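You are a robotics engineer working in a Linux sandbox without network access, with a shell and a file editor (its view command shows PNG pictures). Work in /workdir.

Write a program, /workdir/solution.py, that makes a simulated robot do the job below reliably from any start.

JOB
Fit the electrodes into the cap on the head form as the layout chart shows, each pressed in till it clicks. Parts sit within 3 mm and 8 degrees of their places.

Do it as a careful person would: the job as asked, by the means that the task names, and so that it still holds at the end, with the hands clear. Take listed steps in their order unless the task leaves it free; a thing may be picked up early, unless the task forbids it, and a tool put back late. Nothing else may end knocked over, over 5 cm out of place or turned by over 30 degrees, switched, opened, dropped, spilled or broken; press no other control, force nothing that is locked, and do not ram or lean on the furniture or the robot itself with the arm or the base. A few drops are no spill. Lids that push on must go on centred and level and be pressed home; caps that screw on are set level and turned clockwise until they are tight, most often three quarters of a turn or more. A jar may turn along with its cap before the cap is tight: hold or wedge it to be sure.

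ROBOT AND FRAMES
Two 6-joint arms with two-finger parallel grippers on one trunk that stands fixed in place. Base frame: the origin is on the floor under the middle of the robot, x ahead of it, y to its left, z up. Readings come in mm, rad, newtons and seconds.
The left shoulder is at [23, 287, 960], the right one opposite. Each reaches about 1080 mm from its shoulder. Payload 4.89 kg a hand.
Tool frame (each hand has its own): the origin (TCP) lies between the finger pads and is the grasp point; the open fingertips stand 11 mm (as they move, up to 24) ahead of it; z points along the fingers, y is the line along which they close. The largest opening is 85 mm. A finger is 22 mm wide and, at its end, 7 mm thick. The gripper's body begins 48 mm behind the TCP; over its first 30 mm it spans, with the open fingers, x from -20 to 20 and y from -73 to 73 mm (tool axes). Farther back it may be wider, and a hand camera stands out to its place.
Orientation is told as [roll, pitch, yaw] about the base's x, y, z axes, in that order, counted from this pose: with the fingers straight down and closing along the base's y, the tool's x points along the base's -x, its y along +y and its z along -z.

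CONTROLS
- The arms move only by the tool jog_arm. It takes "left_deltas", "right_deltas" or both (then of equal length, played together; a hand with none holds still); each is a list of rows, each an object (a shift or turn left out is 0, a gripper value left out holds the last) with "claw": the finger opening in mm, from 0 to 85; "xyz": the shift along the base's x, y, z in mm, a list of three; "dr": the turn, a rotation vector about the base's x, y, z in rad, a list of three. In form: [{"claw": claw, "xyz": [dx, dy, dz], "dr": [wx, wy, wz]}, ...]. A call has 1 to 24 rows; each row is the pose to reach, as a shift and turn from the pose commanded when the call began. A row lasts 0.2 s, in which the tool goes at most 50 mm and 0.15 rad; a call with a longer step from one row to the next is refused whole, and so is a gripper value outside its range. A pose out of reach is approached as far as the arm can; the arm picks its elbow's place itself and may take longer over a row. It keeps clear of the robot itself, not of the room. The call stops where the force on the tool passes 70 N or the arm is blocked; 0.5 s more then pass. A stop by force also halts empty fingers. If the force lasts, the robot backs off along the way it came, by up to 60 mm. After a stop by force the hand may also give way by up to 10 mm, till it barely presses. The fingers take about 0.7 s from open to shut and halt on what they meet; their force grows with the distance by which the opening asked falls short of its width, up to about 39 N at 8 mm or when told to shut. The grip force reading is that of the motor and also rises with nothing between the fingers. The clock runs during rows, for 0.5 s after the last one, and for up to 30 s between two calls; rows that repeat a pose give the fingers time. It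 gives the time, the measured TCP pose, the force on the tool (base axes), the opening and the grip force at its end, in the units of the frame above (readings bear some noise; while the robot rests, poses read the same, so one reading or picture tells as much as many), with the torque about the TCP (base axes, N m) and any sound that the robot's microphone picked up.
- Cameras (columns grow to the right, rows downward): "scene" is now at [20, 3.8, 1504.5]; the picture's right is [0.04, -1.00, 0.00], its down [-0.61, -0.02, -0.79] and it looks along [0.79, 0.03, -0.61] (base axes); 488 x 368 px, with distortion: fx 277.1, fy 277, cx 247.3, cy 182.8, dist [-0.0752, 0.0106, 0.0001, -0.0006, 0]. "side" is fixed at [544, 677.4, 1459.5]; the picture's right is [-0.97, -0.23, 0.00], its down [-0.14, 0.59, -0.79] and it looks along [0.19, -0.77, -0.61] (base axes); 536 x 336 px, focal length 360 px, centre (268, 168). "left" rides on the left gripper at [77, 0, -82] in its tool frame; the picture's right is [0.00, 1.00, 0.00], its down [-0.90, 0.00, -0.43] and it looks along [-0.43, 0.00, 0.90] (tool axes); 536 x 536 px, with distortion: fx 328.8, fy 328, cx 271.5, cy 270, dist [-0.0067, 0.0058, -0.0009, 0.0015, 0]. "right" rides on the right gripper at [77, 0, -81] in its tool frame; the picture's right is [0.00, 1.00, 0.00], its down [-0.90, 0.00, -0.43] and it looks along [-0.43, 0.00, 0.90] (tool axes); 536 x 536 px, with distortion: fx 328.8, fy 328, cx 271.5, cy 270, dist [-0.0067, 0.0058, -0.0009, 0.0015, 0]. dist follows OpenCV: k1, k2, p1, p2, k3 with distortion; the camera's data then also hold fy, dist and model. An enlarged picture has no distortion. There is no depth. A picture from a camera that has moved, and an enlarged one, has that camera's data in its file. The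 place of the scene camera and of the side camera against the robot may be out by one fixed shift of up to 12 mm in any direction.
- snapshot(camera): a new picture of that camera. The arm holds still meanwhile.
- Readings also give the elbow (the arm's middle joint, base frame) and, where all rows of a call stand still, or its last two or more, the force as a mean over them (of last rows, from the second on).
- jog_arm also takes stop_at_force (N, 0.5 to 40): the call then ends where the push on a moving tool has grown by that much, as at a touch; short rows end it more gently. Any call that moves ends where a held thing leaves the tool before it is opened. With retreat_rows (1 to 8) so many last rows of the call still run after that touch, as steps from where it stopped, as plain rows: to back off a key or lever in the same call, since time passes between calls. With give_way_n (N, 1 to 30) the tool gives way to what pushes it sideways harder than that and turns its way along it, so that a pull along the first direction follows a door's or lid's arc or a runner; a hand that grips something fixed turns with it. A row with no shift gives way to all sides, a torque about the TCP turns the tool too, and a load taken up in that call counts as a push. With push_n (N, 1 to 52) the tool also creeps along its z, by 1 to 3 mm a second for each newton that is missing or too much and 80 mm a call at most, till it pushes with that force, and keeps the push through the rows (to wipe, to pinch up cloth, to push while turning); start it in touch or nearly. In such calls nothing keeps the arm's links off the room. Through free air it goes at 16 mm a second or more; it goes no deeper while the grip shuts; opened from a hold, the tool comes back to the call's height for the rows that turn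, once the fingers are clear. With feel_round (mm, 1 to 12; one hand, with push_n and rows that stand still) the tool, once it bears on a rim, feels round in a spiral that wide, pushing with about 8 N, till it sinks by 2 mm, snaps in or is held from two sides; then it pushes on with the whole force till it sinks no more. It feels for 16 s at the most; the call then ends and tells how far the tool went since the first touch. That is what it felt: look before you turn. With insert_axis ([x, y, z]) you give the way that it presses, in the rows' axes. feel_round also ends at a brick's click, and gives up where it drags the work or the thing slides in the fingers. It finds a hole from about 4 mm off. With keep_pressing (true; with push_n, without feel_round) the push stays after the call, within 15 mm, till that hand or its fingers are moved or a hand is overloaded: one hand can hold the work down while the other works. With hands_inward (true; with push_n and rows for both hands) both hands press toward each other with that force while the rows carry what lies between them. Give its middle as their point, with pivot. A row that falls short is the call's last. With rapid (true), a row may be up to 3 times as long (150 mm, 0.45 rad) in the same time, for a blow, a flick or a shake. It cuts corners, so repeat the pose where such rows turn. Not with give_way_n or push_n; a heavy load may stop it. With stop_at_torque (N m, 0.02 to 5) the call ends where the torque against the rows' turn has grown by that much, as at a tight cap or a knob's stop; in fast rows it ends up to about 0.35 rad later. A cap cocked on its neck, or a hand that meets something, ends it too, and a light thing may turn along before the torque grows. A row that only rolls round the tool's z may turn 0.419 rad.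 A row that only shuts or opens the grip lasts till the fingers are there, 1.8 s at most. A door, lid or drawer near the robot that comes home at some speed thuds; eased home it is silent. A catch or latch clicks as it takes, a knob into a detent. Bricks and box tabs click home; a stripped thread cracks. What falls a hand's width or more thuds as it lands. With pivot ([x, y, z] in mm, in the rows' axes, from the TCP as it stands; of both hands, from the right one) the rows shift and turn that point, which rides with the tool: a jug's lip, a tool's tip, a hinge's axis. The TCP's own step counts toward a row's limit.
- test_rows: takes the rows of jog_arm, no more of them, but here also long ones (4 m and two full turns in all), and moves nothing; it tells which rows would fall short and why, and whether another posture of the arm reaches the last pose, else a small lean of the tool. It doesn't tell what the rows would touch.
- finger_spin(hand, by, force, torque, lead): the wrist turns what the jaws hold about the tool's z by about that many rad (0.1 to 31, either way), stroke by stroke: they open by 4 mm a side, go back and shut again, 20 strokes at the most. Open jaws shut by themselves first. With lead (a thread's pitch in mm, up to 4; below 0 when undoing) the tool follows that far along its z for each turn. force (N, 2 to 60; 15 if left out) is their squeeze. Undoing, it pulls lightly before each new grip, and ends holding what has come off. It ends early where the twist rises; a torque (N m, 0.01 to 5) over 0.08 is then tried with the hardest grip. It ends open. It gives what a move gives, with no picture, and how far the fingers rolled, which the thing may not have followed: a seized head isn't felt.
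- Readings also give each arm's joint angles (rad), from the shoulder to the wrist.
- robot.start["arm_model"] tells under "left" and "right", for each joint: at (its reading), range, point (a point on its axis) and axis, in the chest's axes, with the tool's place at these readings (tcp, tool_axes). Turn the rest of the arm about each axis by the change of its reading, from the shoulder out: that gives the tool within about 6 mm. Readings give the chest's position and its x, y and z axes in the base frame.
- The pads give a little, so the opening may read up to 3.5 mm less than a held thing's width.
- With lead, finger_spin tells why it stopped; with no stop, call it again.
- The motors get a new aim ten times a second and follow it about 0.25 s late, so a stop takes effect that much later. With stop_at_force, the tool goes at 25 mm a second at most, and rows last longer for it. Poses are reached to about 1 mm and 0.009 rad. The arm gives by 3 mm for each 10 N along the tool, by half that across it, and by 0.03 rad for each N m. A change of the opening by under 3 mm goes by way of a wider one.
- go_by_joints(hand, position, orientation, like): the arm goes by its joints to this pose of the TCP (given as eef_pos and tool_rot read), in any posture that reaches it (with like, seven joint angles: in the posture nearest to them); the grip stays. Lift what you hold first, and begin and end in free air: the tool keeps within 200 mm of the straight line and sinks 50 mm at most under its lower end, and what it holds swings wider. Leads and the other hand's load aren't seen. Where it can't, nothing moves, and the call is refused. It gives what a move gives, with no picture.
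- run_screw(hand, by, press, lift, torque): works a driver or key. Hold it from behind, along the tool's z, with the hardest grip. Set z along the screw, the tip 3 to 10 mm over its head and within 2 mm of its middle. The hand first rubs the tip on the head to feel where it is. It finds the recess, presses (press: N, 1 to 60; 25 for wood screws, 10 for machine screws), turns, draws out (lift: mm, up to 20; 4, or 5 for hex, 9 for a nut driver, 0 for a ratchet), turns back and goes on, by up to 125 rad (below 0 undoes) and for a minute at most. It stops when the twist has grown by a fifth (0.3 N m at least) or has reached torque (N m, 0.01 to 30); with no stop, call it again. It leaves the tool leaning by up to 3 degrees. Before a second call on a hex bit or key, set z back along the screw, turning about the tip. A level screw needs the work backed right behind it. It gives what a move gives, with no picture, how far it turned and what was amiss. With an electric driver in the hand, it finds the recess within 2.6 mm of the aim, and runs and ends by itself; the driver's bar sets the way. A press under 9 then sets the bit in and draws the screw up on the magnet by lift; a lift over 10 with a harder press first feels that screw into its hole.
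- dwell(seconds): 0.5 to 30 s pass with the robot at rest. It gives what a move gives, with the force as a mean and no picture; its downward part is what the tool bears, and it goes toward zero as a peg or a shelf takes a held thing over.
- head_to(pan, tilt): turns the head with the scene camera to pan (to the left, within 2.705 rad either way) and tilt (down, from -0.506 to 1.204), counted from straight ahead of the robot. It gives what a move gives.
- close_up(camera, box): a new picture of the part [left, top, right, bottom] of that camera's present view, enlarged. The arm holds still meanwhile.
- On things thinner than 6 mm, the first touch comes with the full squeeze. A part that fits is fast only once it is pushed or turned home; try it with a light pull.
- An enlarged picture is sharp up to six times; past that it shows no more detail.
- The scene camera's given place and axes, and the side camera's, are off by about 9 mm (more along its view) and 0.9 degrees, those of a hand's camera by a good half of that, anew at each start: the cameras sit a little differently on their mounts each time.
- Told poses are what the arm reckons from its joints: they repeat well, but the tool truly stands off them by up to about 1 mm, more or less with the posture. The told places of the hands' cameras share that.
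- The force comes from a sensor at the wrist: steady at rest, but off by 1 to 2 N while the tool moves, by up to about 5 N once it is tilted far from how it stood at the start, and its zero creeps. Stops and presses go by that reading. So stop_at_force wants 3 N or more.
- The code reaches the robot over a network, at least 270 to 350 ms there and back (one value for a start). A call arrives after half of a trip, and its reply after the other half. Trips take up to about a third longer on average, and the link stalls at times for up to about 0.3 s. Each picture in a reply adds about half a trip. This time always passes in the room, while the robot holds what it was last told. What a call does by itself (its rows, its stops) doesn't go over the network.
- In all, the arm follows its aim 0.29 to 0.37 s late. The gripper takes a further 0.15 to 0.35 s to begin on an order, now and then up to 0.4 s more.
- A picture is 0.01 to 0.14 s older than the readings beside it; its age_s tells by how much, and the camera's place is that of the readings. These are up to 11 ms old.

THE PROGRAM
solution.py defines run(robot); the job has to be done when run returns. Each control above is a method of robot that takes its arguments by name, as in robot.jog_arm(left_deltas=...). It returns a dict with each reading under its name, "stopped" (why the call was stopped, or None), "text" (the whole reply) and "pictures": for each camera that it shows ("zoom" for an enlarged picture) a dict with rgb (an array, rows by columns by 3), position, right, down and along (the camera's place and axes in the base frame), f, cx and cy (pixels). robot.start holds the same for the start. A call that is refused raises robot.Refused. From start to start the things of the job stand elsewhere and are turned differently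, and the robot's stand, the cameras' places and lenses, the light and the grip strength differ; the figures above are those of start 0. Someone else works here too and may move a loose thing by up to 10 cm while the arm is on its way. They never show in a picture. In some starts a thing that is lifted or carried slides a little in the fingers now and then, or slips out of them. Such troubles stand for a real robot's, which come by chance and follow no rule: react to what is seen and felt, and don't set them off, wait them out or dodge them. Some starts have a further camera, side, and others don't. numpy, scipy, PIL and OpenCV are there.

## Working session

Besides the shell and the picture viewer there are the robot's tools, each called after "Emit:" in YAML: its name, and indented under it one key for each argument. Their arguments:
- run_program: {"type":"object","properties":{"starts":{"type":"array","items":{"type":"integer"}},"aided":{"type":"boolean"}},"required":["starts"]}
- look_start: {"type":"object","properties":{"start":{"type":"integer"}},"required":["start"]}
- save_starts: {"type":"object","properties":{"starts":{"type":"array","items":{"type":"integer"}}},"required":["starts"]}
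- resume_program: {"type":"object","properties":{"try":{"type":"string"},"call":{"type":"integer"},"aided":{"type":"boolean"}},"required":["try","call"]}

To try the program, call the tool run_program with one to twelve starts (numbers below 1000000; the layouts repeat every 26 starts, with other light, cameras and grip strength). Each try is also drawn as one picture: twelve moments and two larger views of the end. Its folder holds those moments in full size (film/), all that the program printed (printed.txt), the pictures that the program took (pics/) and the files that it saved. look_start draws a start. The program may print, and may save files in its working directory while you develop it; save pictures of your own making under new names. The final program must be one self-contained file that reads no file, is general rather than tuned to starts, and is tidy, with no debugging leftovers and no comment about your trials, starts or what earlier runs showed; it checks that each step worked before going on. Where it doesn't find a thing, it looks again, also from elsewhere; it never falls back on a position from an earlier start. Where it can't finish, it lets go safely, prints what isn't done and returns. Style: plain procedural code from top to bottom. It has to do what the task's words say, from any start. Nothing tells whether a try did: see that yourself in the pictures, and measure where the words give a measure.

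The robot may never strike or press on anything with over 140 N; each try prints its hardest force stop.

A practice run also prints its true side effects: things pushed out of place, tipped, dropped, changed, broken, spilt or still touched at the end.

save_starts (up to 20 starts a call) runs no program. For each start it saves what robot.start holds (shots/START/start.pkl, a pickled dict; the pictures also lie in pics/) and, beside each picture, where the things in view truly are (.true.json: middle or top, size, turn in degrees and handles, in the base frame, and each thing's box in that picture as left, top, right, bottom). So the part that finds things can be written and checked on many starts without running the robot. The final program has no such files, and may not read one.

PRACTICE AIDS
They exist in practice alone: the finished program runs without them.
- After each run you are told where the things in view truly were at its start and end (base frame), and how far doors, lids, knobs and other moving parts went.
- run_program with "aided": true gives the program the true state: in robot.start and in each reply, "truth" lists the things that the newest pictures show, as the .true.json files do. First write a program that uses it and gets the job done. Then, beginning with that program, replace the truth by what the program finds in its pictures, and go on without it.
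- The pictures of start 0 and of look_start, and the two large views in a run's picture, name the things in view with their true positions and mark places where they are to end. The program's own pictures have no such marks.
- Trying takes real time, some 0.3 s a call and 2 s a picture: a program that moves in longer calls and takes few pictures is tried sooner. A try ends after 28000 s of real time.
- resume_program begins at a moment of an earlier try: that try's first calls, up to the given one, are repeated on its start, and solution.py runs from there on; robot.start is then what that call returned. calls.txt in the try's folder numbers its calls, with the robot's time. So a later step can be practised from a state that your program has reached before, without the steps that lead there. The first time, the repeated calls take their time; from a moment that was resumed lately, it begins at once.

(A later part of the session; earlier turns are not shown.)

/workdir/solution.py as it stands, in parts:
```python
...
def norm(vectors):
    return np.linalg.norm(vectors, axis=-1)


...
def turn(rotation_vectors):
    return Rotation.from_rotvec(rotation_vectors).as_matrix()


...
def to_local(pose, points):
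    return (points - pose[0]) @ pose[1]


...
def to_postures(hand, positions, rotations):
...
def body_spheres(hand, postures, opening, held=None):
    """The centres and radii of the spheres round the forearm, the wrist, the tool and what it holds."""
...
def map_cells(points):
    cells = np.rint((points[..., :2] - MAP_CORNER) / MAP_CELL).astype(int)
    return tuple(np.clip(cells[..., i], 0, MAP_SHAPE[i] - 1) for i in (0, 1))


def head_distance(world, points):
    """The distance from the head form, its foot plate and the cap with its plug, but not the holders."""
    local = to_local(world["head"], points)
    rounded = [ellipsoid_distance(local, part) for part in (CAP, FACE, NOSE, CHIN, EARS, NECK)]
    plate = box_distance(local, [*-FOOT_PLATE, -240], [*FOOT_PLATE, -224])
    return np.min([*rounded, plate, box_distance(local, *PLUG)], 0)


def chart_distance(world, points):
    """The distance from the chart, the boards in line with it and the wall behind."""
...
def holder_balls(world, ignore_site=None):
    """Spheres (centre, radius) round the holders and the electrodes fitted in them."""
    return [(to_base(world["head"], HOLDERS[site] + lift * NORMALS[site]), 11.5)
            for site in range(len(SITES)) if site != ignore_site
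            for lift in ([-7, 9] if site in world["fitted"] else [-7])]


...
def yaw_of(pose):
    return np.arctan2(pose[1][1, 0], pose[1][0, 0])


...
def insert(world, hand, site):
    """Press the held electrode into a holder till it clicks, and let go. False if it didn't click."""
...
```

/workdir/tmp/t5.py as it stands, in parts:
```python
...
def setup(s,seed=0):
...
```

Emit:
resume_program:
  try: "027_start93"
  call: 200

```text
start 93: the program ran to its end; ended at 474 s after 1 calls; force stops 0; side effects: cap electrode cz on the floor; picture: runs/029_start93/film.png
truly, at the start (base frame, mm): cap electrode middle [866.0, 114.0, 734.0], turned 165.0 degrees; cap electrode middle [608.0, -123.0, 734.0], turned 159.0 degrees; cap electrode middle [860.0, -45.0, 734.0], turned 110.0 degrees; cap electrode middle [770.0, 36.0, 734.0], turned -4.0 degrees; cap electrode middle [728.0, -161.0, 734.0], turned 40.0 degrees; cap electrode middle [925.0, -264.0, 734.0], turned 142.0 degrees; cap electrode middle [826.0, -315.0, 734.0], turned 136.0 degrees; cap electrode middle [697.0, -62.0, 734.0], turned -37.0 degrees; cap electrode middle [755.0, -82.0, 734.0], turned -16.0 degrees; cap electrode middle [912.0, -104.0, 734.0], turned 94.0 degrees; cap electrode middle [919.0, 103.0, 734.0], turned -125.0 degrees
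truly, at the end (base frame, mm): cap electrode middle [866.0, 114.0, 734.0], turned 165.0 degrees; cap electrode middle [608.0, -123.0, 734.0], turned 159.0 degrees; cap electrode middle [730.0, 218.0, 370.0], turned -140.0 degrees; cap electrode middle [770.0, 36.0, 734.0], turned -4.0 degrees; cap electrode middle [728.0, -161.0, 734.0], turned 40.0 degrees; cap electrode middle [826.0, -315.0, 734.0], turned 136.0 degrees; cap electrode middle [893.0, -132.0, 928.0], turned 54.0 degrees; cap electrode middle [917.0, -158.0, 923.0], turned 85.0 degrees; cap electrode middle [867.0, -108.0, 923.0], turned 161.0 degrees; cap electrode middle [871.0, -154.0, 949.0], turned 175.0 degrees; white mailer right inner wall middle [1126.0, 237.0, 721.0], turned to 0.0 degrees (shut 90.0, open 0.0)
truly, parts that move: electrode box catch turns from 0 (shut) to 90 (open) degrees: 0 at the start, 0 to 0 on the way, 0 at the end; white mailer right inner wall turns from 90 (shut) to 0 (open) degrees: 0 at the start, 0 to 0 on the way, 0 at the end; white mailer right wall top turns from 90 (shut) to 0 (open) degrees: 0 at the start, 0 to 0 on the way, 0 at the end; white mailer right front ear turns from 90 (shut) to 0 (open) degrees: -0 at the start, -0 to -0 on the way, -0 at the end; white mailer right outer wall turns from 90 (shut) to 0 (open) degrees: -0 at the start, -0 to -0 on the way, -0 at the end; white mailer right back ear turns from 90 (shut) to 0 (open) degrees: 0 at the start, 0 to 0 on the way, 0 at the end
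left [844.9, -6.6, 806.8] [-0.003, -0.787, -1.22] 16.7 27.5 [-0.2, 0.9, 0.6]
[821.2, 60.6, 977.5] 0.0 thud None
```

Emit:
resume_program:
  try: "027_start88"
  call: 368

```text
start 88: the program ran to its end; ended at 853 s after 1 calls; force stops 0; side effects: cap electrode c3 is still touched; picture: runs/030_start88/film.png
truly, at the start (base frame, mm): cap electrode middle [761.0, 58.0, 734.0], turned -68.0 degrees; cap electrode middle [687.0, -292.0, 734.0], turned 180.0 degrees; cap electrode middle [712.0, 3.0, 734.0], turned 0.0 degrees; cap electrode middle [661.0, -17.0, 734.0], turned -161.0 degrees; cap electrode middle [708.0, -197.0, 734.0], turned 20.0 degrees; cap electrode middle [860.0, -39.0, 734.0], turned 159.0 degrees; cap electrode middle [659.0, -74.0, 734.0], turned -84.0 degrees; cap electrode middle [920.0, 149.0, 734.0], turned -77.0 degrees; cap electrode middle [916.0, 204.0, 734.0], turned -179.0 degrees; cap electrode middle [678.0, -159.0, 728.0], turned 134.0 degrees; cap electrode middle [768.0, 108.0, 734.0], turned -61.0 degrees
truly, at the end (base frame, mm): cap electrode middle [761.0, 58.0, 734.0], turned -68.0 degrees; cap electrode middle [687.0, -292.0, 734.0], turned 180.0 degrees; cap electrode middle [774.0, -110.0, 957.0], turned 89.0 degrees; cap electrode middle [752.0, -182.0, 923.0], turned 154.0 degrees; cap electrode middle [653.0, -244.0, 977.0], turned 20.0 degrees; cap electrode middle [860.0, -39.0, 734.0], turned 159.0 degrees; cap electrode middle [659.0, -74.0, 734.0], turned -84.0 degrees; cap electrode middle [823.0, -61.0, 928.0], turned -86.0 degrees; cap electrode middle [847.0, -87.0, 923.0], turned 124.0 degrees; cap electrode middle [801.0, -83.0, 949.0], turned 161.0 degrees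; cap electrode middle [797.0, -37.0, 923.0], turned -21.0 degrees; cap layout chart middle [1042.0, -197.0, 853.0], turned -155.0 degrees
truly, parts that move: electrode box catch turns from 0 (shut) to 90 (open) degrees: 0 at the start, 0 to 0 on the way, 0 at the end; white mailer right inner wall turns from 90 (shut) to 0 (open) degrees: 0 at the start, 0 to 0 on the way, 0 at the end; white mailer right wall top turns from 90 (shut) to 0 (open) degrees: 0 at the start, 0 to 0 on the way, 0 at the end; white mailer right outer wall turns from 90 (shut) to 0 (open) degrees: -0 at the start, -0 to -0 on the way, -0 at the end; white mailer right back ear turns from 90 (shut) to 0 (open) degrees: 0 at the start, 0 to 0 on the way, 0 at the end; white mailer right front ear turns from 90 (shut) to 0 (open) degrees: -0 at the start, -0 to -0 on the way, -0 at the end; electrode box lid turns from 0 (shut) to 105 (open) degrees: -0 at the start, -0 to -0 on the way, -0 at the end; stapler arm turns from 0 (shut) to 9 (open) degrees: -0 at the start, -0 to -0 on the way, -0 at the end
right [689.0, -215.4, 816.0] [0.006, -0.527, 0.695] 16.8 34.9 [-0.7, -0.6, 0.1]
[650.8, -247.4, 1002.1] 16.8 None None
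```

```bash
cd /workdir && cp tmp/final_027.py solution.py && cmp solution.py tmp/final_027.py && echo restored && python3 -c "import ast;ast.parse(open('solution.py').read())" && ls src tmp | head -100 && cat tmp/final.sh tmp/build.sh tmp/ed.py
```

```text
restored
src:
a_model.py
b_see.py
c_plan.py
d_act.py
dbg.py

tmp:
a.png
b.png
base.py
build.sh
calls.py
cands.pkl
caps.py
col.py
drop.py
drop_1.txt
drop_2.txt
dry_a.txt
dry_b.txt
dry_c.txt
dry_solution.py
e1.py
e2.py
e3.py
e30.py
e31.py
e32.py
e33.py
e34.py
ed.py
fail.pkl
final.sh
final_019.py
final_026.py
final_027.py
fit1.pkl
fit1.py
geo.py
hard.pkl
inhand.py
kin0.py
layouts.pkl
layouts2.pkl
m0.png
m1.png
mont.py
o0.txt
o1
o1.txt
o2
o2.txt
pics.py
probe.py
probe2.py
probe3.py
show.py
solution_keep.py
src_009
src_010
src_011
src_014
src_016
src_019
src_026
src_027
stress.py
sum.py
t1.py
t10.py
t11.py
t12.py
t13.py
t14.py
t15.py
t16.py
t17.py
t18.py
t19.py
t2.py
t20.py
t21.py
t22.py
t23.py
t24.py
t25.py
t26.py
t27.py
t28.py
t29.py
t3.py
t30.py
t31.py
t32.py
t33.py
t34.py
t35.py
t36.py
t4.py
cd /workdir; cat src/a_model.py src/b_see.py src/c_plan.py src/d_act.py | grep -v '^ *note(' > solution.py; python3 -c "import ast;ast.parse(open('solution.py').read())"
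cd /workdir; cat src/a_model.py src/b_see.py src/c_plan.py src/d_act.py "$@" src/dbg.py > solution.py; python3 -c "import ast;ast.parse(open('solution.py').read())"
def sub(path, old, new):
    s=open(path).read(); assert s.count(old)==1,(path,old[:60],s.count(old)); open(path,'w').write(s.replace(old,new))
def block(path, start, end, new):
    s=open(path).read(); i=s.index(start); j=s.index(end,i) if end else len(s); open(path,'w').write(s[:i]+new+s[j:])
A,B,C,D='src/a_model.py','src/b_see.py','src/c_plan.py','src/d_act.py'
```

View /workdir/runs/027_start95/film.png

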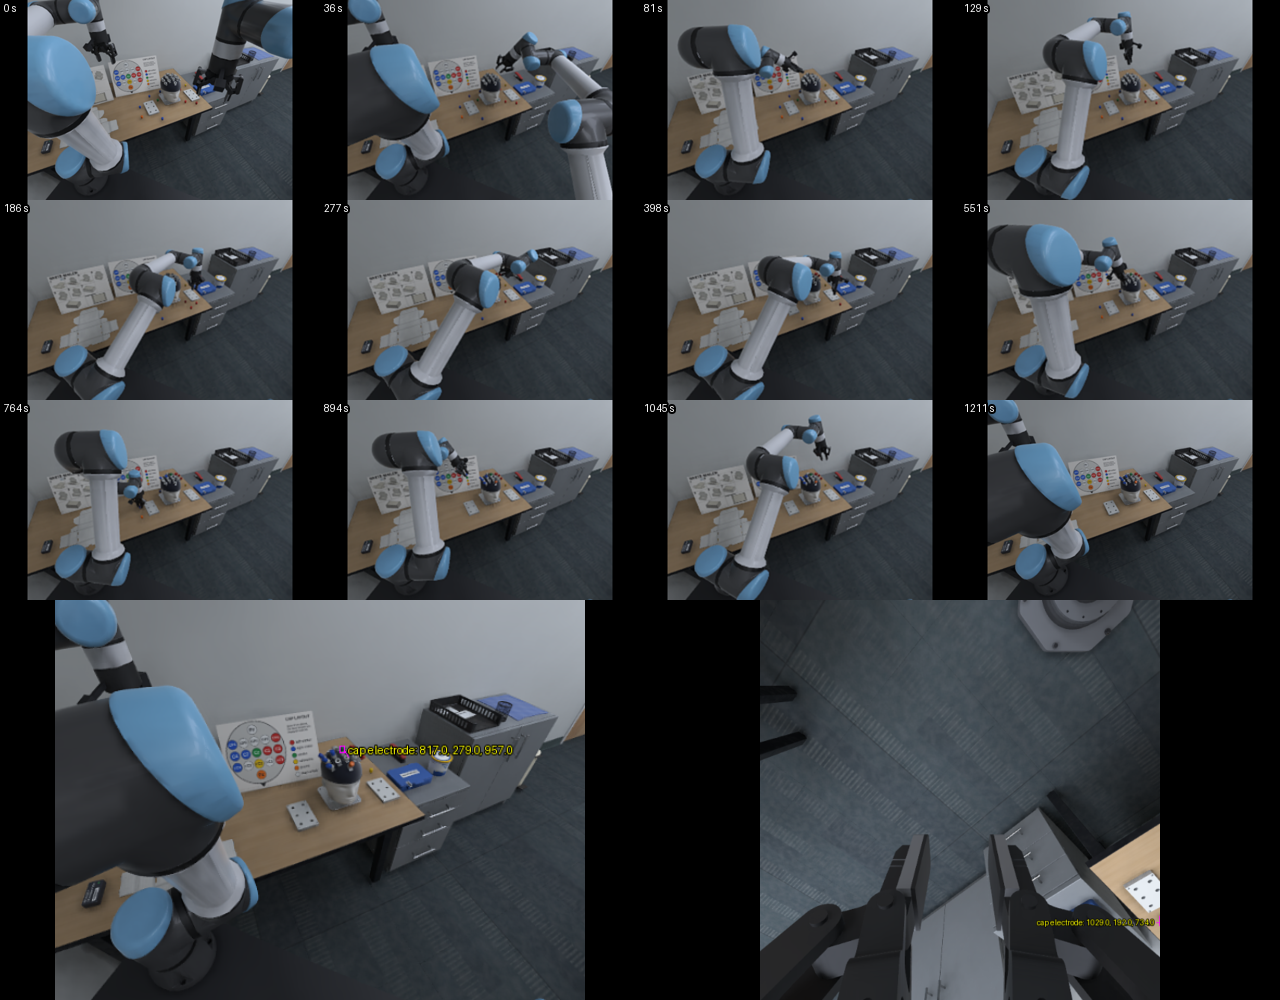

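```bash
cd /workdir && ls -t tmp/*.py | head -20; cat tmp/t21.py; for f in t33 t34 t35 t36; do echo "#### $f"; head -60 tmp/$f.py; done
```

```text
tmp/t26.py
tmp/final_027.py
tmp/t25.py
tmp/caps.py
tmp/final_026.py
tmp/t24.py
tmp/t23.py
tmp/t22.py
tmp/sum.py
tmp/drop.py
tmp/t21.py
tmp/t5.py
tmp/t18.py
tmp/t20.py
tmp/t19.py
tmp/t17.py
tmp/pics.py
tmp/final_019.py
tmp/t36.py
tmp/t35.py
import sys; sys.path.insert(0,'tmp'); sys.path.insert(0,'.')
import t5, numpy as np, time
S=t5.S; pp=S.plan_path; ST=[]
def plan(w,h,g):
    t=time.time(); r=pp(w,h,g)
    if w['held'][h] is not None and r is not None:
        i=S.inland(w,h,r[0]); p=S.from_postures(h,r[0])[0]
        ST.append((min(i[0],i[-1])-i.min(),p[:,2].max()-720,len(p),time.time()-t))
    return r
S.plan_path=plan
for s in map(int,sys.argv[1:]):
    w=t5.setup(s); t=time.time(); n=len(ST); o=t5.dry(w); A=np.array(ST[n:]); print(s,' '.join(x for x in o if '!' in x or 'NO' in x),len(o),f'| {w["robot"].rows*.2:.0f}s cpu{time.time()-t:.0f}',A.max(0).round(),flush=True)
#### t33
import sys; sys.path.insert(0,'tmp'); sys.path.insert(0,'.')
from u import *
import solution as S
np.set_printoptions(precision=2,suppress=True,linewidth=200)
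L,P=runlog('runs/016_start0'); W=pickle.load(open('runs/016_start0/world.pkl','rb'))
ims=[]
keys=sorted(P)
for last,col,pts in [(350,'red',[(744,-165,738),(745,-146,729)]),(547,'red',[(744,-165,738),(745,-146,729)]),(569,'red',[(744,-165,738),(745,-146,729)]),(648,'red',[(744,-165,738),(745,-146,729)]),(800,'red',[(744,-165,738),(745,-146,729)]),(381,'blue',[(737,52,729),(720,57,738)]),(574,'blue',[(737,52,729),(720,57,738)]),(726,'blue',[(737,52,729),(720,57,738)])]:
    k=keys.index(last); vs=[view(S,P,i) for i in keys[k-1:k+1]]; w=vs[1][0]
    pics=[u8(v).copy() for _,v in vs]
    for p in pts:
        ss=[S.sight(v,col,np.array(p,float)) for _,v in vs]
        r=all(ss) and S.measure_anyhow(w,ss); print(last,p,r,S.NOTES[-1][:18])
        for s,im in zip(ss,pics):
            if s: cv2.drawContours(im,cv2.findContours(np.uint8(s['patch']),cv2.RETR_LIST,cv2.CHAIN_APPROX_NONE)[0],-1,(0,255,0),2)
    ims+=[lab(cv2.resize(i,(300,300),interpolation=cv2.INTER_AREA),last) for i in pics]
    wv=view(S,P,keys[k-2])[1]; print('   wide',[ (S.at_height(wv,m,737).round(),int(a/S.pixels_per_mm(wv,S.at_height(wv,m,737))**2)) for m,a in zip(*S.electrode_patches(wv,col,737)[1:]) if S.norm(S.at_height(wv,m,737)-pts[0])<40])
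save('a',mont(ims,6))
#### t34
import sys; sys.path.insert(0,'tmp'); sys.path.insert(0,'.')
from u import *
import solution as S, dry_solution as O, time
ims=[]
for d in sys.argv[1:]:
    L,P=runlog(d); W=pickle.load(open(d+'/world.pkl','rb')); n=0; T=[0,0]
    free=np.zeros(S.MAP_SHAPE,bool)
    for i in sorted(P):
        e=P[i][0]; c=e['args']['camera']
        if (e['call']!='snapshot' and not (i<len(L) and 'stop_at_force' in L[i]['args'] and L[i]['args']['stop_at_force']==8)) or c not in S.SIDE or len(pickle.loads(e['world'])['head_for'])<len(W['head_for']): continue
        w,v=view(S,P,i); res=[]
        for k,M in enumerate((O,S)):
            ww={**w,'loose':[],'free':free.copy()}; t=time.time(); M.scan_table(ww,v); T[k]+=time.time()-t; res.append(ww['loose'])
        free=ww['free']; n+=len(res[1])
        for tag,a,b in (('old',*res),('new',*res[::-1])):
            for o in a:
                if not any(S.norm(o['centre']-q['centre'])<6 for q in b):
                    px=S.project(v,o['centre']); M=np.array([[2,0,80-2*px[0]],[0,2,80-2*px[1]]]); im=cv2.warpAffine(u8(v),M,(160,160))
                    cv2.circle(im,(80,80),30,(0,255,0),1); cv2.putText(im,f"{tag} {o['colour'][0]} {d[-2:]} {i}",(2,14),0,.5,(255,255,0),1); ims.append(im)
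    print(d,n,len(ims),np.round(T))
save('a',mont(ims[:96],12))
#### t35
import sys; sys.path.insert(0,'tmp'); sys.path.insert(0,'.')
from t5 import *
import copy
_pp=S.plan_path
def pp(world,hand,goal):
    r=_pp(world,hand,goal)
    if r is None:
        ends=np.array([S.to_postures(hand,*world['pose'][hand])[0],goal])
        print('FAIL',hand,ends*[57.3,1,1,57.3,57.3,57.3],S.clearance(world,hand,ends,world['opening'][hand],world['held'][hand]),S.to_local(world['head'],S.from_postures(hand,ends)[0]))
        pickle.dump(({k:v for k,v in world.items() if k not in('robot',)},hand,goal),open('tmp/fail.pkl','wb'))
    return r
S.plan_path=pp
w=setup(13)
while len(w['loose'])>1: print(step(w),end=' ',flush=True)
print(w['loose'])
for k in range(8):
    np.random.seed(k); v=copy.deepcopy({a:b for a,b in w.items() if a!='robot'}); v['robot']=w['robot']; print(k,dry(v),flush=True)
#### t36
import sys; sys.path.insert(0,'tmp'); sys.path.insert(0,'.')
from t5 import *
import dry_solution as O
rng=np.random.default_rng(int(sys.argv[1])); res=[]
for s in rng.choice(26,8,replace=False):
    w=setup(int(s)); w['fitted']=[i for i in w['layout'] if w['layout'][i]][:8]; w['loose']=[]
    for hand in S.SIDE:
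        E=[]
        for _ in range(60):
            l=np.r_[rng.uniform(-150,150),rng.uniform(-200,200),-S.HEAD_HEIGHT+18]
            if S.norm(l[:2]/[105,95])<1: continue
            g=(S.FITTING_GRIPS+S.RAISING_GRIPS*4)[rng.integers(26)]; p=S.to_base(w['head'],l)
            c,R=S.approaches(w,hand,[g],p,S.UP)
            if np.isfinite(c[0]): E.append((S.way_in(p-R[0]@g['centre'],R[0])[0],R[0],g))
            if len(E)==12: break
        for a,b in zip(E,E[1:]):
            w['pose'][hand]=a[:2]; w['held'][hand]=a[2]; goal=S.to_postures(hand,*b[:2])[0]; row=[]
            for M in (O,S):
                t=time.time(); r=M.plan_path(w,hand,goal); row+=[r is not None,time.time()-t]
            res.append(row)
res=np.array(res,float); print(len(res),res.mean(0)*100,res[res[:,0]==0])
```

```bash
cd /workdir && cat tmp/t5.py; for f in t22 t23 t24 t25; do echo "#### $f"; cat tmp/$f.py; done
```

```text
import sys; sys.path.insert(0,'tmp'); sys.path.insert(0,'.')
from u import *
import solution as S, time
np.set_printoptions(precision=1,suppress=True,linewidth=200)
D=pickle.load(open('tmp/layouts.pkl','rb')); W=pickle.load(open('runs/007_start17/world.pkl','rb')); D[17]['head']=W['head']; D[17]['chart']=W['chart']
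LAY={'Fz':'orange','FC4':'blue','FCz':'yellow','FC3':'red','C4':'blue','C2':'blue','Cz':'green','C1':'red','C3':'red','CP4':'blue','CP3':'red'}
def setup(s,seed=0):
    d=D[s]; st=pickle.load(open(f'shots/{s}/start.pkl','rb'))
    class R:
        start=st; rows=0
        def jog_arm(s,**k):
            s.rows+=len(k.get('left_deltas',k.get('right_deltas')))+4
            return {'stopped':None,'text':'','left_grip_width':29,'right_grip_width':29}
    w=S._new(R()); w['opening']={'left':29,'right':29}
    for h in S.SIDE: S.park(w,h)
    w['head']=h=d['head']; w['head_for']={'left':h,'right':h}
    w['chart']=d['chart'] if s not in(5,10) else (S.to_base(h,np.array([250,230,-93.])),S.chart_axes(S.yaw_of(h)))
    w['layout']={i:LAY.get(n) for i,n in enumerate(S.NAMES)}
    cells=np.moveaxis(np.indices(S.MAP_SHAPE),0,-1)*2.+S.MAP_CORNER; cells=np.dstack([cells,np.full(S.MAP_SHAPE,735.)]); q=S.to_local(h,cells)
    free=(q[...,0]>-250)&(q[...,0]<450)&(q[...,1]>-277)&(q[...,1]<420)&~((abs(q[...,0])<72)&(abs(abs(q[...,1])-182)<43))
    cols=list(LAY.values()); np.random.default_rng(seed+s).shuffle(cols)
    for t,c in zip(d['E'],cols):
        p=np.array(t['centre']); l=S.to_local(h,p)
        if abs(l[0])<88 and abs(l[1])<84 and abs(l[0])/88+abs(l[1])/84<1.9:
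            k=int(abs(l[1])-84>abs(l[0])-88); l[k]=np.sign(l[k])*(88,84)[k]; p=S.to_base(h,l)
        ax=S.UP if t['tilt']<45 else S.turn(np.random.default_rng(seed+s).uniform(0,7)*S.UP)@S.AHEAD
        p[2]=738 if t['tilt']<45 else 728.5
        w['loose'].append({'colour':c,'centre':p,'axis':ax}); free|=S.norm(cells[...,:2]-p[:2])<12
    w['free']=free; w['room']=np.maximum(S.distance_transform_edt(free)-.5,0)*2
    w['inland']=S.distance_transform_edt((q[...,0]>-250)&(q[...,0]<450)&(q[...,1]>-277)&(q[...,1]<420))*2
    return w
def name(p):
    g=p['grip']; return f"{p['hand'][0]}{np.degrees(np.arctan2(g['axis'][0],-g['axis'][2])):.0f}{'w' if g['opening']>30 else ''}>{S.NAMES[p['site']] if 'site' in p else 'T'}"
def step(w,one=None):
        w['thorough']=False
        for o in w['loose']: o.setdefault('tries',0)
        one,hand,th=S.choose_next(w,[one] if one else w['loose']); w['thorough']=one['tries']>1
        rest=[o for o in w['loose'] if o is not one]
        ok=S.go_and_see(w,hand,one['centre'],(210,270,340,420)); eye=S.hand_camera(w,hand)[0]
        tag='' if ok else '!see'
        m=S.sight_margin(w,eye,one['centre'])[0]; sl=np.arccos(S.unit(eye-one['centre'])[2])
        if m<9 or sl>.5: tag+=f'(m{m:.0f} s{sl:.1f})'
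        p=S.plan_move(w,one,th)
        if not p and one.get('tries',0)<2: one['tries']=one.get('tries',0)+1; return 'later'
        if not p: w['loose']=rest; return f"NOPLAN{S.to_local(w['head'],one['centre'])[:2].round()}"+tag
        hand,grip,R=p['hand'],p['grip'],p['rotation']; pos=one['centre']-R@grip['centre']
        if not(S.take_turn(w,hand) and S.go_before(w,hand,pos,R)): tag+='!pick'
        w['pose'][hand]=(S.way_in(pos,R)[0],R); w['loose']=rest; w['held'][hand]=grip
        m=S.sight_margin(w,S.hand_camera(w,hand)[0],one['centre'])[0]
        if m<5: tag+=f'(pre{m:.0f})'
        c,ax=S.seat(w['head'],p['site']) if 'site' in p else p['rest']; n=ax if 'site' in p else None
        cs,Rs=S.approaches(w,hand,[grip],c,ax,p.get('site')); pos=c-Rs[0]@grip['centre']
        if not S.go_before(w,hand,pos,Rs[0],n): tag+='!bring'
        w['pose'][hand]=(S.way_in(pos,Rs[0],n)[0],Rs[0]); w['held'][hand]=None
        if 'site' in p: w['fitted'].append(p['site'])
        else: w['loose'].append({'colour':one['colour'],'centre':c,'axis':ax if grip['opening']<30 else S.turn(np.random.uniform(0,7)*S.UP)@one['axis']})
        return name(p)+(f"[{p['cost']:.0f}]" if p['cost']>4.5 else '')+tag
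def dry(w):
    out=[]
    while w['loose'] and len(out)<20: out.append(step(w))
    return out
if __name__=='__main__':
    for s in map(int,sys.argv[1:]):
        w=setup(s); t=time.time(); o=dry(w); print(s,' '.join(o),f'| {w["robot"].rows*.2:.0f}s cpu{time.time()-t:.0f}',flush=True)
#### t22
import sys; sys.path.insert(0,'tmp'); sys.path.insert(0,'.')
from u import *
import solution as S, re
np.set_printoptions(precision=0,suppress=True,linewidth=200)
for d in sorted(glob.glob('runs/'+sys.argv[1]+'*')):
    L=pickle.load(open(d+'/log.pkl','rb')); W=pickle.load(open(d+'/world.pkl','rb'))
    for l in open(d+'/notes.txt'):
        if ' DROP ' in l or ' LOST' in l and '-l' in sys.argv:
            i=int(l.split()[0]); print(d[9:],l.strip(),L[i].get('heard'),end=' -> ')
            known=[np.array(t['middle'] if 'middle' in t else t['centre']) for e in L[:i] for t in e.get('truth',[]) if 'electrode' in t['name'] and 'box' not in t['name']] if 0 else None
            def els(e): return [np.array(t.get('middle',t.get('centre')),float) for t in e.get('truth') or [] if str(t.get('name','')).startswith('cap electrode')]
            known=np.array([p for e in L[:i] for p in els(e)])
            new=None
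            for e in L[i+1:]:
                c=[p for p in els(e) if np.linalg.norm(known-p,axis=1).min()>4]
                if c: new=c[0]; break
                if e['call']=='jog_arm' and any(r.get('claw')==0 for k in('left_deltas','right_deltas') for r in e['args'].get(k,[])): break
            print(None if new is None else S.to_local(W['head'],new)+[0,0,232])
#### t23
import sys; sys.path.insert(0,'tmp'); sys.path.insert(0,'.')
from u import *
import solution as S
np.set_printoptions(precision=0,suppress=True,linewidth=200)
d=sys.argv[1]; L=pickle.load(open('runs/'+d+'/log.pkl','rb')); a,b=int(sys.argv[2]),int(sys.argv[3]); near=np.array(eval(sys.argv[4]),float)
for i in range(a,b+1):
    e=L[i-1]; T=[np.array(t.get('middle',t.get('centre'))) for t in e.get('truth') or [] if str(t.get('name','')).startswith('cap electrode')]
    w=pickle.loads(e['world'])
    if e['call']!='jog_arm': print(i,e['call'],[t for t in T if S.norm(t[:2]-near)<130],'| loose',[(o['colour'][0],o['centre']) for o in w['loose'] if S.norm(o['centre'][:2]-near)<60])
#### t24
import sys; sys.path.insert(0,'tmp'); sys.path.insert(0,'.')
from u import *
import solution as S
np.set_printoptions(precision=2,suppress=True,linewidth=200)
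L,P=runlog('runs/025_start12'); W=pickle.load(open('runs/025_start12/world.pkl','rb'))
for i in (506,510,527):
    w=pickle.loads(L[i]['world']); c=P[i][0]['args']['camera']; w0=pickle.loads(L[i-1]['world'])
    print(i,c,'before',[(o['colour'][0],o['centre'].round()) for o in w0['loose'] if o['centre'][1]<-200],'\n after',[(o['colour'][0],o['centre'].round()) for o in w['loose'] if o['centre'][1]<-200])
    v=S.make_view(w,c,pic(P,i)); v['masks']=S.colour_masks(v['image']); v['grey']=v['image'].mean(2)
    _,M,A=S.electrode_patches(v,'red',w['table']+17)
    for m,a in zip(M,A):
        ce=S.at_height(v,m,w['table']+17); print('  ',ce,a/S.pixels_per_mm(v,ce)**2,S.over_table(W,ce))
    p=S.project(v,np.array([582,-312,747.])).round().astype(int); print(cv2.cvtColor(v['image'],cv2.COLOR_RGB2HSV)[p[1],p[0]-6:p[0]+7:3].T)
#### t25
import sys; sys.path.insert(0,'tmp'); sys.path.insert(0,'.')
import t5, numpy as np
S=t5.S
for s in range(26):
    w=t5.setup(s); w['loose']=[]; w['fitted']=[i for i,c in w['layout'].items() if c]; o=[]
    for h in S.SIDE:
        ok=S.go_and_see(w,h,w['head'][0]+45*S.UP,(250,320)); eye=S.hand_camera(w,h)[0]
        o.append(f"{h[0]}:{np.degrees(np.arccos(S.unit(eye-w['head'][0])[2])):.0f}/{S.norm(eye-w['head'][0]):.0f}" if ok else h[0]+':NO')
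    print(s,*o,end=' | ')
```

```bash
cd /workdir && sh tmp/build.sh && cp solution.py tmp/logsol.py && cat > tmp/t40.py <<'E'
import sys; sys.path.insert(0,'tmp'); sys.path.insert(0,'.')
import t5, numpy as np
from scipy.optimize import minimize
from scipy.spatial.transform import Rotation
S=t5.S
w=t5.setup(17); print(w['head'][0], np.degrees(S.yaw_of(w['head'])), w['chart'][0], w['table'])
for o in w['loose']: print(o['centre'], S.to_local(w['head'],o['centre']))
E=np.array([1029,192,738.]); w['loose']=[]
rng=np.random.default_rng(0)
def parts(hand,post,opening):
    c,r=S.body_spheres(hand,post,opening)
    d=np.min([S.head_distance(w,c),S.chart_distance(w,c),c[...,2]-w['table'],np.hypot(w['room'][S.map_cells(c)],np.maximum(c[...,2]-w['table']-15,0))],0)
    for cc,rr in S.holder_balls(w): d=np.minimum(d,S.norm(c-cc)-rr)
    return d-r
for label,point,opening in (('pinch top 5mm',np.array([0,0,S.PAD_TIP-3]),24),('corner+',np.array([8,0,S.PAD_TIP-3]),24),('corner-',np.array([-8,0,S.PAD_TIP-3]),24)):
  for lim in (810,816):
    N=200000
    R=Rotation.random(N,random_state=1).as_matrix(); R=R[R[:,2,2]<0.05]
    tgt=E+[0,0,4]
    post=S.to_postures('left',tgt-R@point,R); ok=(np.hypot(post[:,1],post[:,2])<lim); post=post[ok]; R=R[ok]
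    g=np.concatenate([parts('left',post[i:i+3000],opening).min(1) for i in range(0,len(post),3000)])
    for i in np.argsort(-g)[:3]:
        def f(x):
            RR=(S.turn(x)@R[i])[None]; p=S.to_postures('left',tgt-RR@point,RR)
            return -parts('left',p,opening).min()+5*max(np.hypot(*p[0,1:3])-lim,0)
        r=minimize(f,np.zeros(3),method='Nelder-Mead',options={'initial_simplex':np.vstack([np.zeros(3),.05*np.eye(3)])})
        RR=(S.turn(r.x)@R[i])[None]; p=S.to_postures('left',tgt-RR@point,RR); d=parts('left',p,opening)[0]
        print(label,lim,round(-r.fun,1),p[0]*[57.3,1,1,57.3,57.3,57.3],[(int(k),round(d[k])) for k in np.argsort(d)[:5]])
E
python3 tmp/t40.py; cp tmp/final_027.py solution.py
```

```text
[816.9 280.3 951.8] 44.948842228227 [841.2 690.4 860.5] 720.0
[531. 401. 738.] [-117.1  287.4 -213.8]
[1029.  192.  738.] [  87.7 -212.3 -213.8]
[741. 362. 738.] [   3.9  111.5 -213.8]
[820.  50. 738.] [-160.6 -165.2 -213.8]
[952. 346. 738.] [ 142.   -48.9 -213.8]
[945. 223. 738.] [  50.1 -131.  -213.8]
[805. 139. 738.] [-108.3  -91.6 -213.8]
[760. 448. 738.] [  78.1  158.9 -213.8]
[569. 254. 738.] [-194.1  156.5 -213.8]
[853. 385. 738.] [  99.5   48.6 -213.8]
[616. 462. 738.] [ -13.9  270.5 -213.8]
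pinch top 5mm 810 -3.6 [   8.6  799.6 -129.2   13.7  -63.9   73.3] [(11, -4), (0, -4), (45, 1), (12, 1), (41, 2)]
pinch top 5mm 810 -3.6 [   8.6  799.6 -129.2   13.7  -63.9 -136.4] [(0, -4), (11, -4), (31, 0), (32, 1), (12, 1)]
pinch top 5mm 810 -3.6 [   8.6  799.6 -129.2   13.7  -63.9  156.4] [(11, -4), (0, -4), (12, 1), (16, 3), (31, 3)]
pinch top 5mm 816 -1.8 [   8.5  807.8 -115.2    8.8  -63.    42.7] [(11, -2), (0, -2), (41, 2), (35, 3), (50, 3)]
pinch top 5mm 816 -1.8 [   8.5  807.8 -115.3    8.8  -63.  -160.8] [(11, -2), (0, -2), (32, -2), (31, -2), (33, 0)]
pinch top 5mm 816 -1.8 [   8.5  807.8 -115.2    8.8  -63.   -13.6] [(11, -2), (0, -2), (50, 0), (51, 1), (41, 3)]
corner+ 810 -2.3 [   8.7  800.4 -124.2    9.6  -63.3  136.6] [(11, -2), (0, -2), (16, -1), (35, 0), (17, 2)]
corner+ 810 -3.0 [   8.4  769.3 -175.2   32.7  -62.5  171.1] [(0, -3), (12, -3), (11, -3), (16, -2), (31, -2)]
corner+ 810 -2.3 [   8.7  800.4 -124.1    9.6  -65.7 -137.4] [(11, -2), (0, -2), (16, -1), (25, -1), (17, 1)]
corner+ 816 -1.5 [   8.5  807.2 -115.1    8.1  -61.5  102.5] [(0, -2), (11, -2), (38, -1), (44, 0), (35, 2)]
corner+ 816 -1.6 [   8.5  807.6 -115.     8.5  -61.3   95.6] [(0, -2), (11, -2), (44, 1), (45, 1), (38, 2)]
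corner+ 816 -1.4 [   8.5  806.8 -115.2    7.8  -61.7  110.1] [(11, -1), (0, -1), (35, -1), (44, 0), (38, 0)]
corner- 810 -2.6 [   8.6  800.7 -122.3    9.2  -65.4   38.1] [(41, -3), (11, -3), (0, -1), (42, 0), (45, 0)]
corner- 810 -4.0 [   8.5  775.9 -166.4   29.6  -64.8   60.7] [(11, -4), (12, -4), (0, -4), (41, -3), (45, -2)]
corner- 810 -3.3 [   8.6  799.8 -128.3   13.1  -65.7   84.6] [(0, -3), (11, -3), (35, 1), (12, 2), (44, 3)]
corner- 816 -1.7 [   8.5  807.7 -115.     8.6  -64.7   87.1] [(11, -2), (0, -2), (35, 2), (36, 5), (44, 6)]
corner- 816 -1.3 [   8.5  806.5 -115.2    7.5  -65.1   63.7] [(0, -1), (11, -1), (38, 1), (44, 2), (45, 3)]
corner- 816 -1.0 [   8.6  805.5 -114.8    5.8  -64.8   22.8] [(41, -1), (51, -1), (11, -1), (0, -1), (50, 0)]
```

```bash
cd /workdir && cmp solution.py tmp/final_027.py && echo final in place
```

```text
final in place
```

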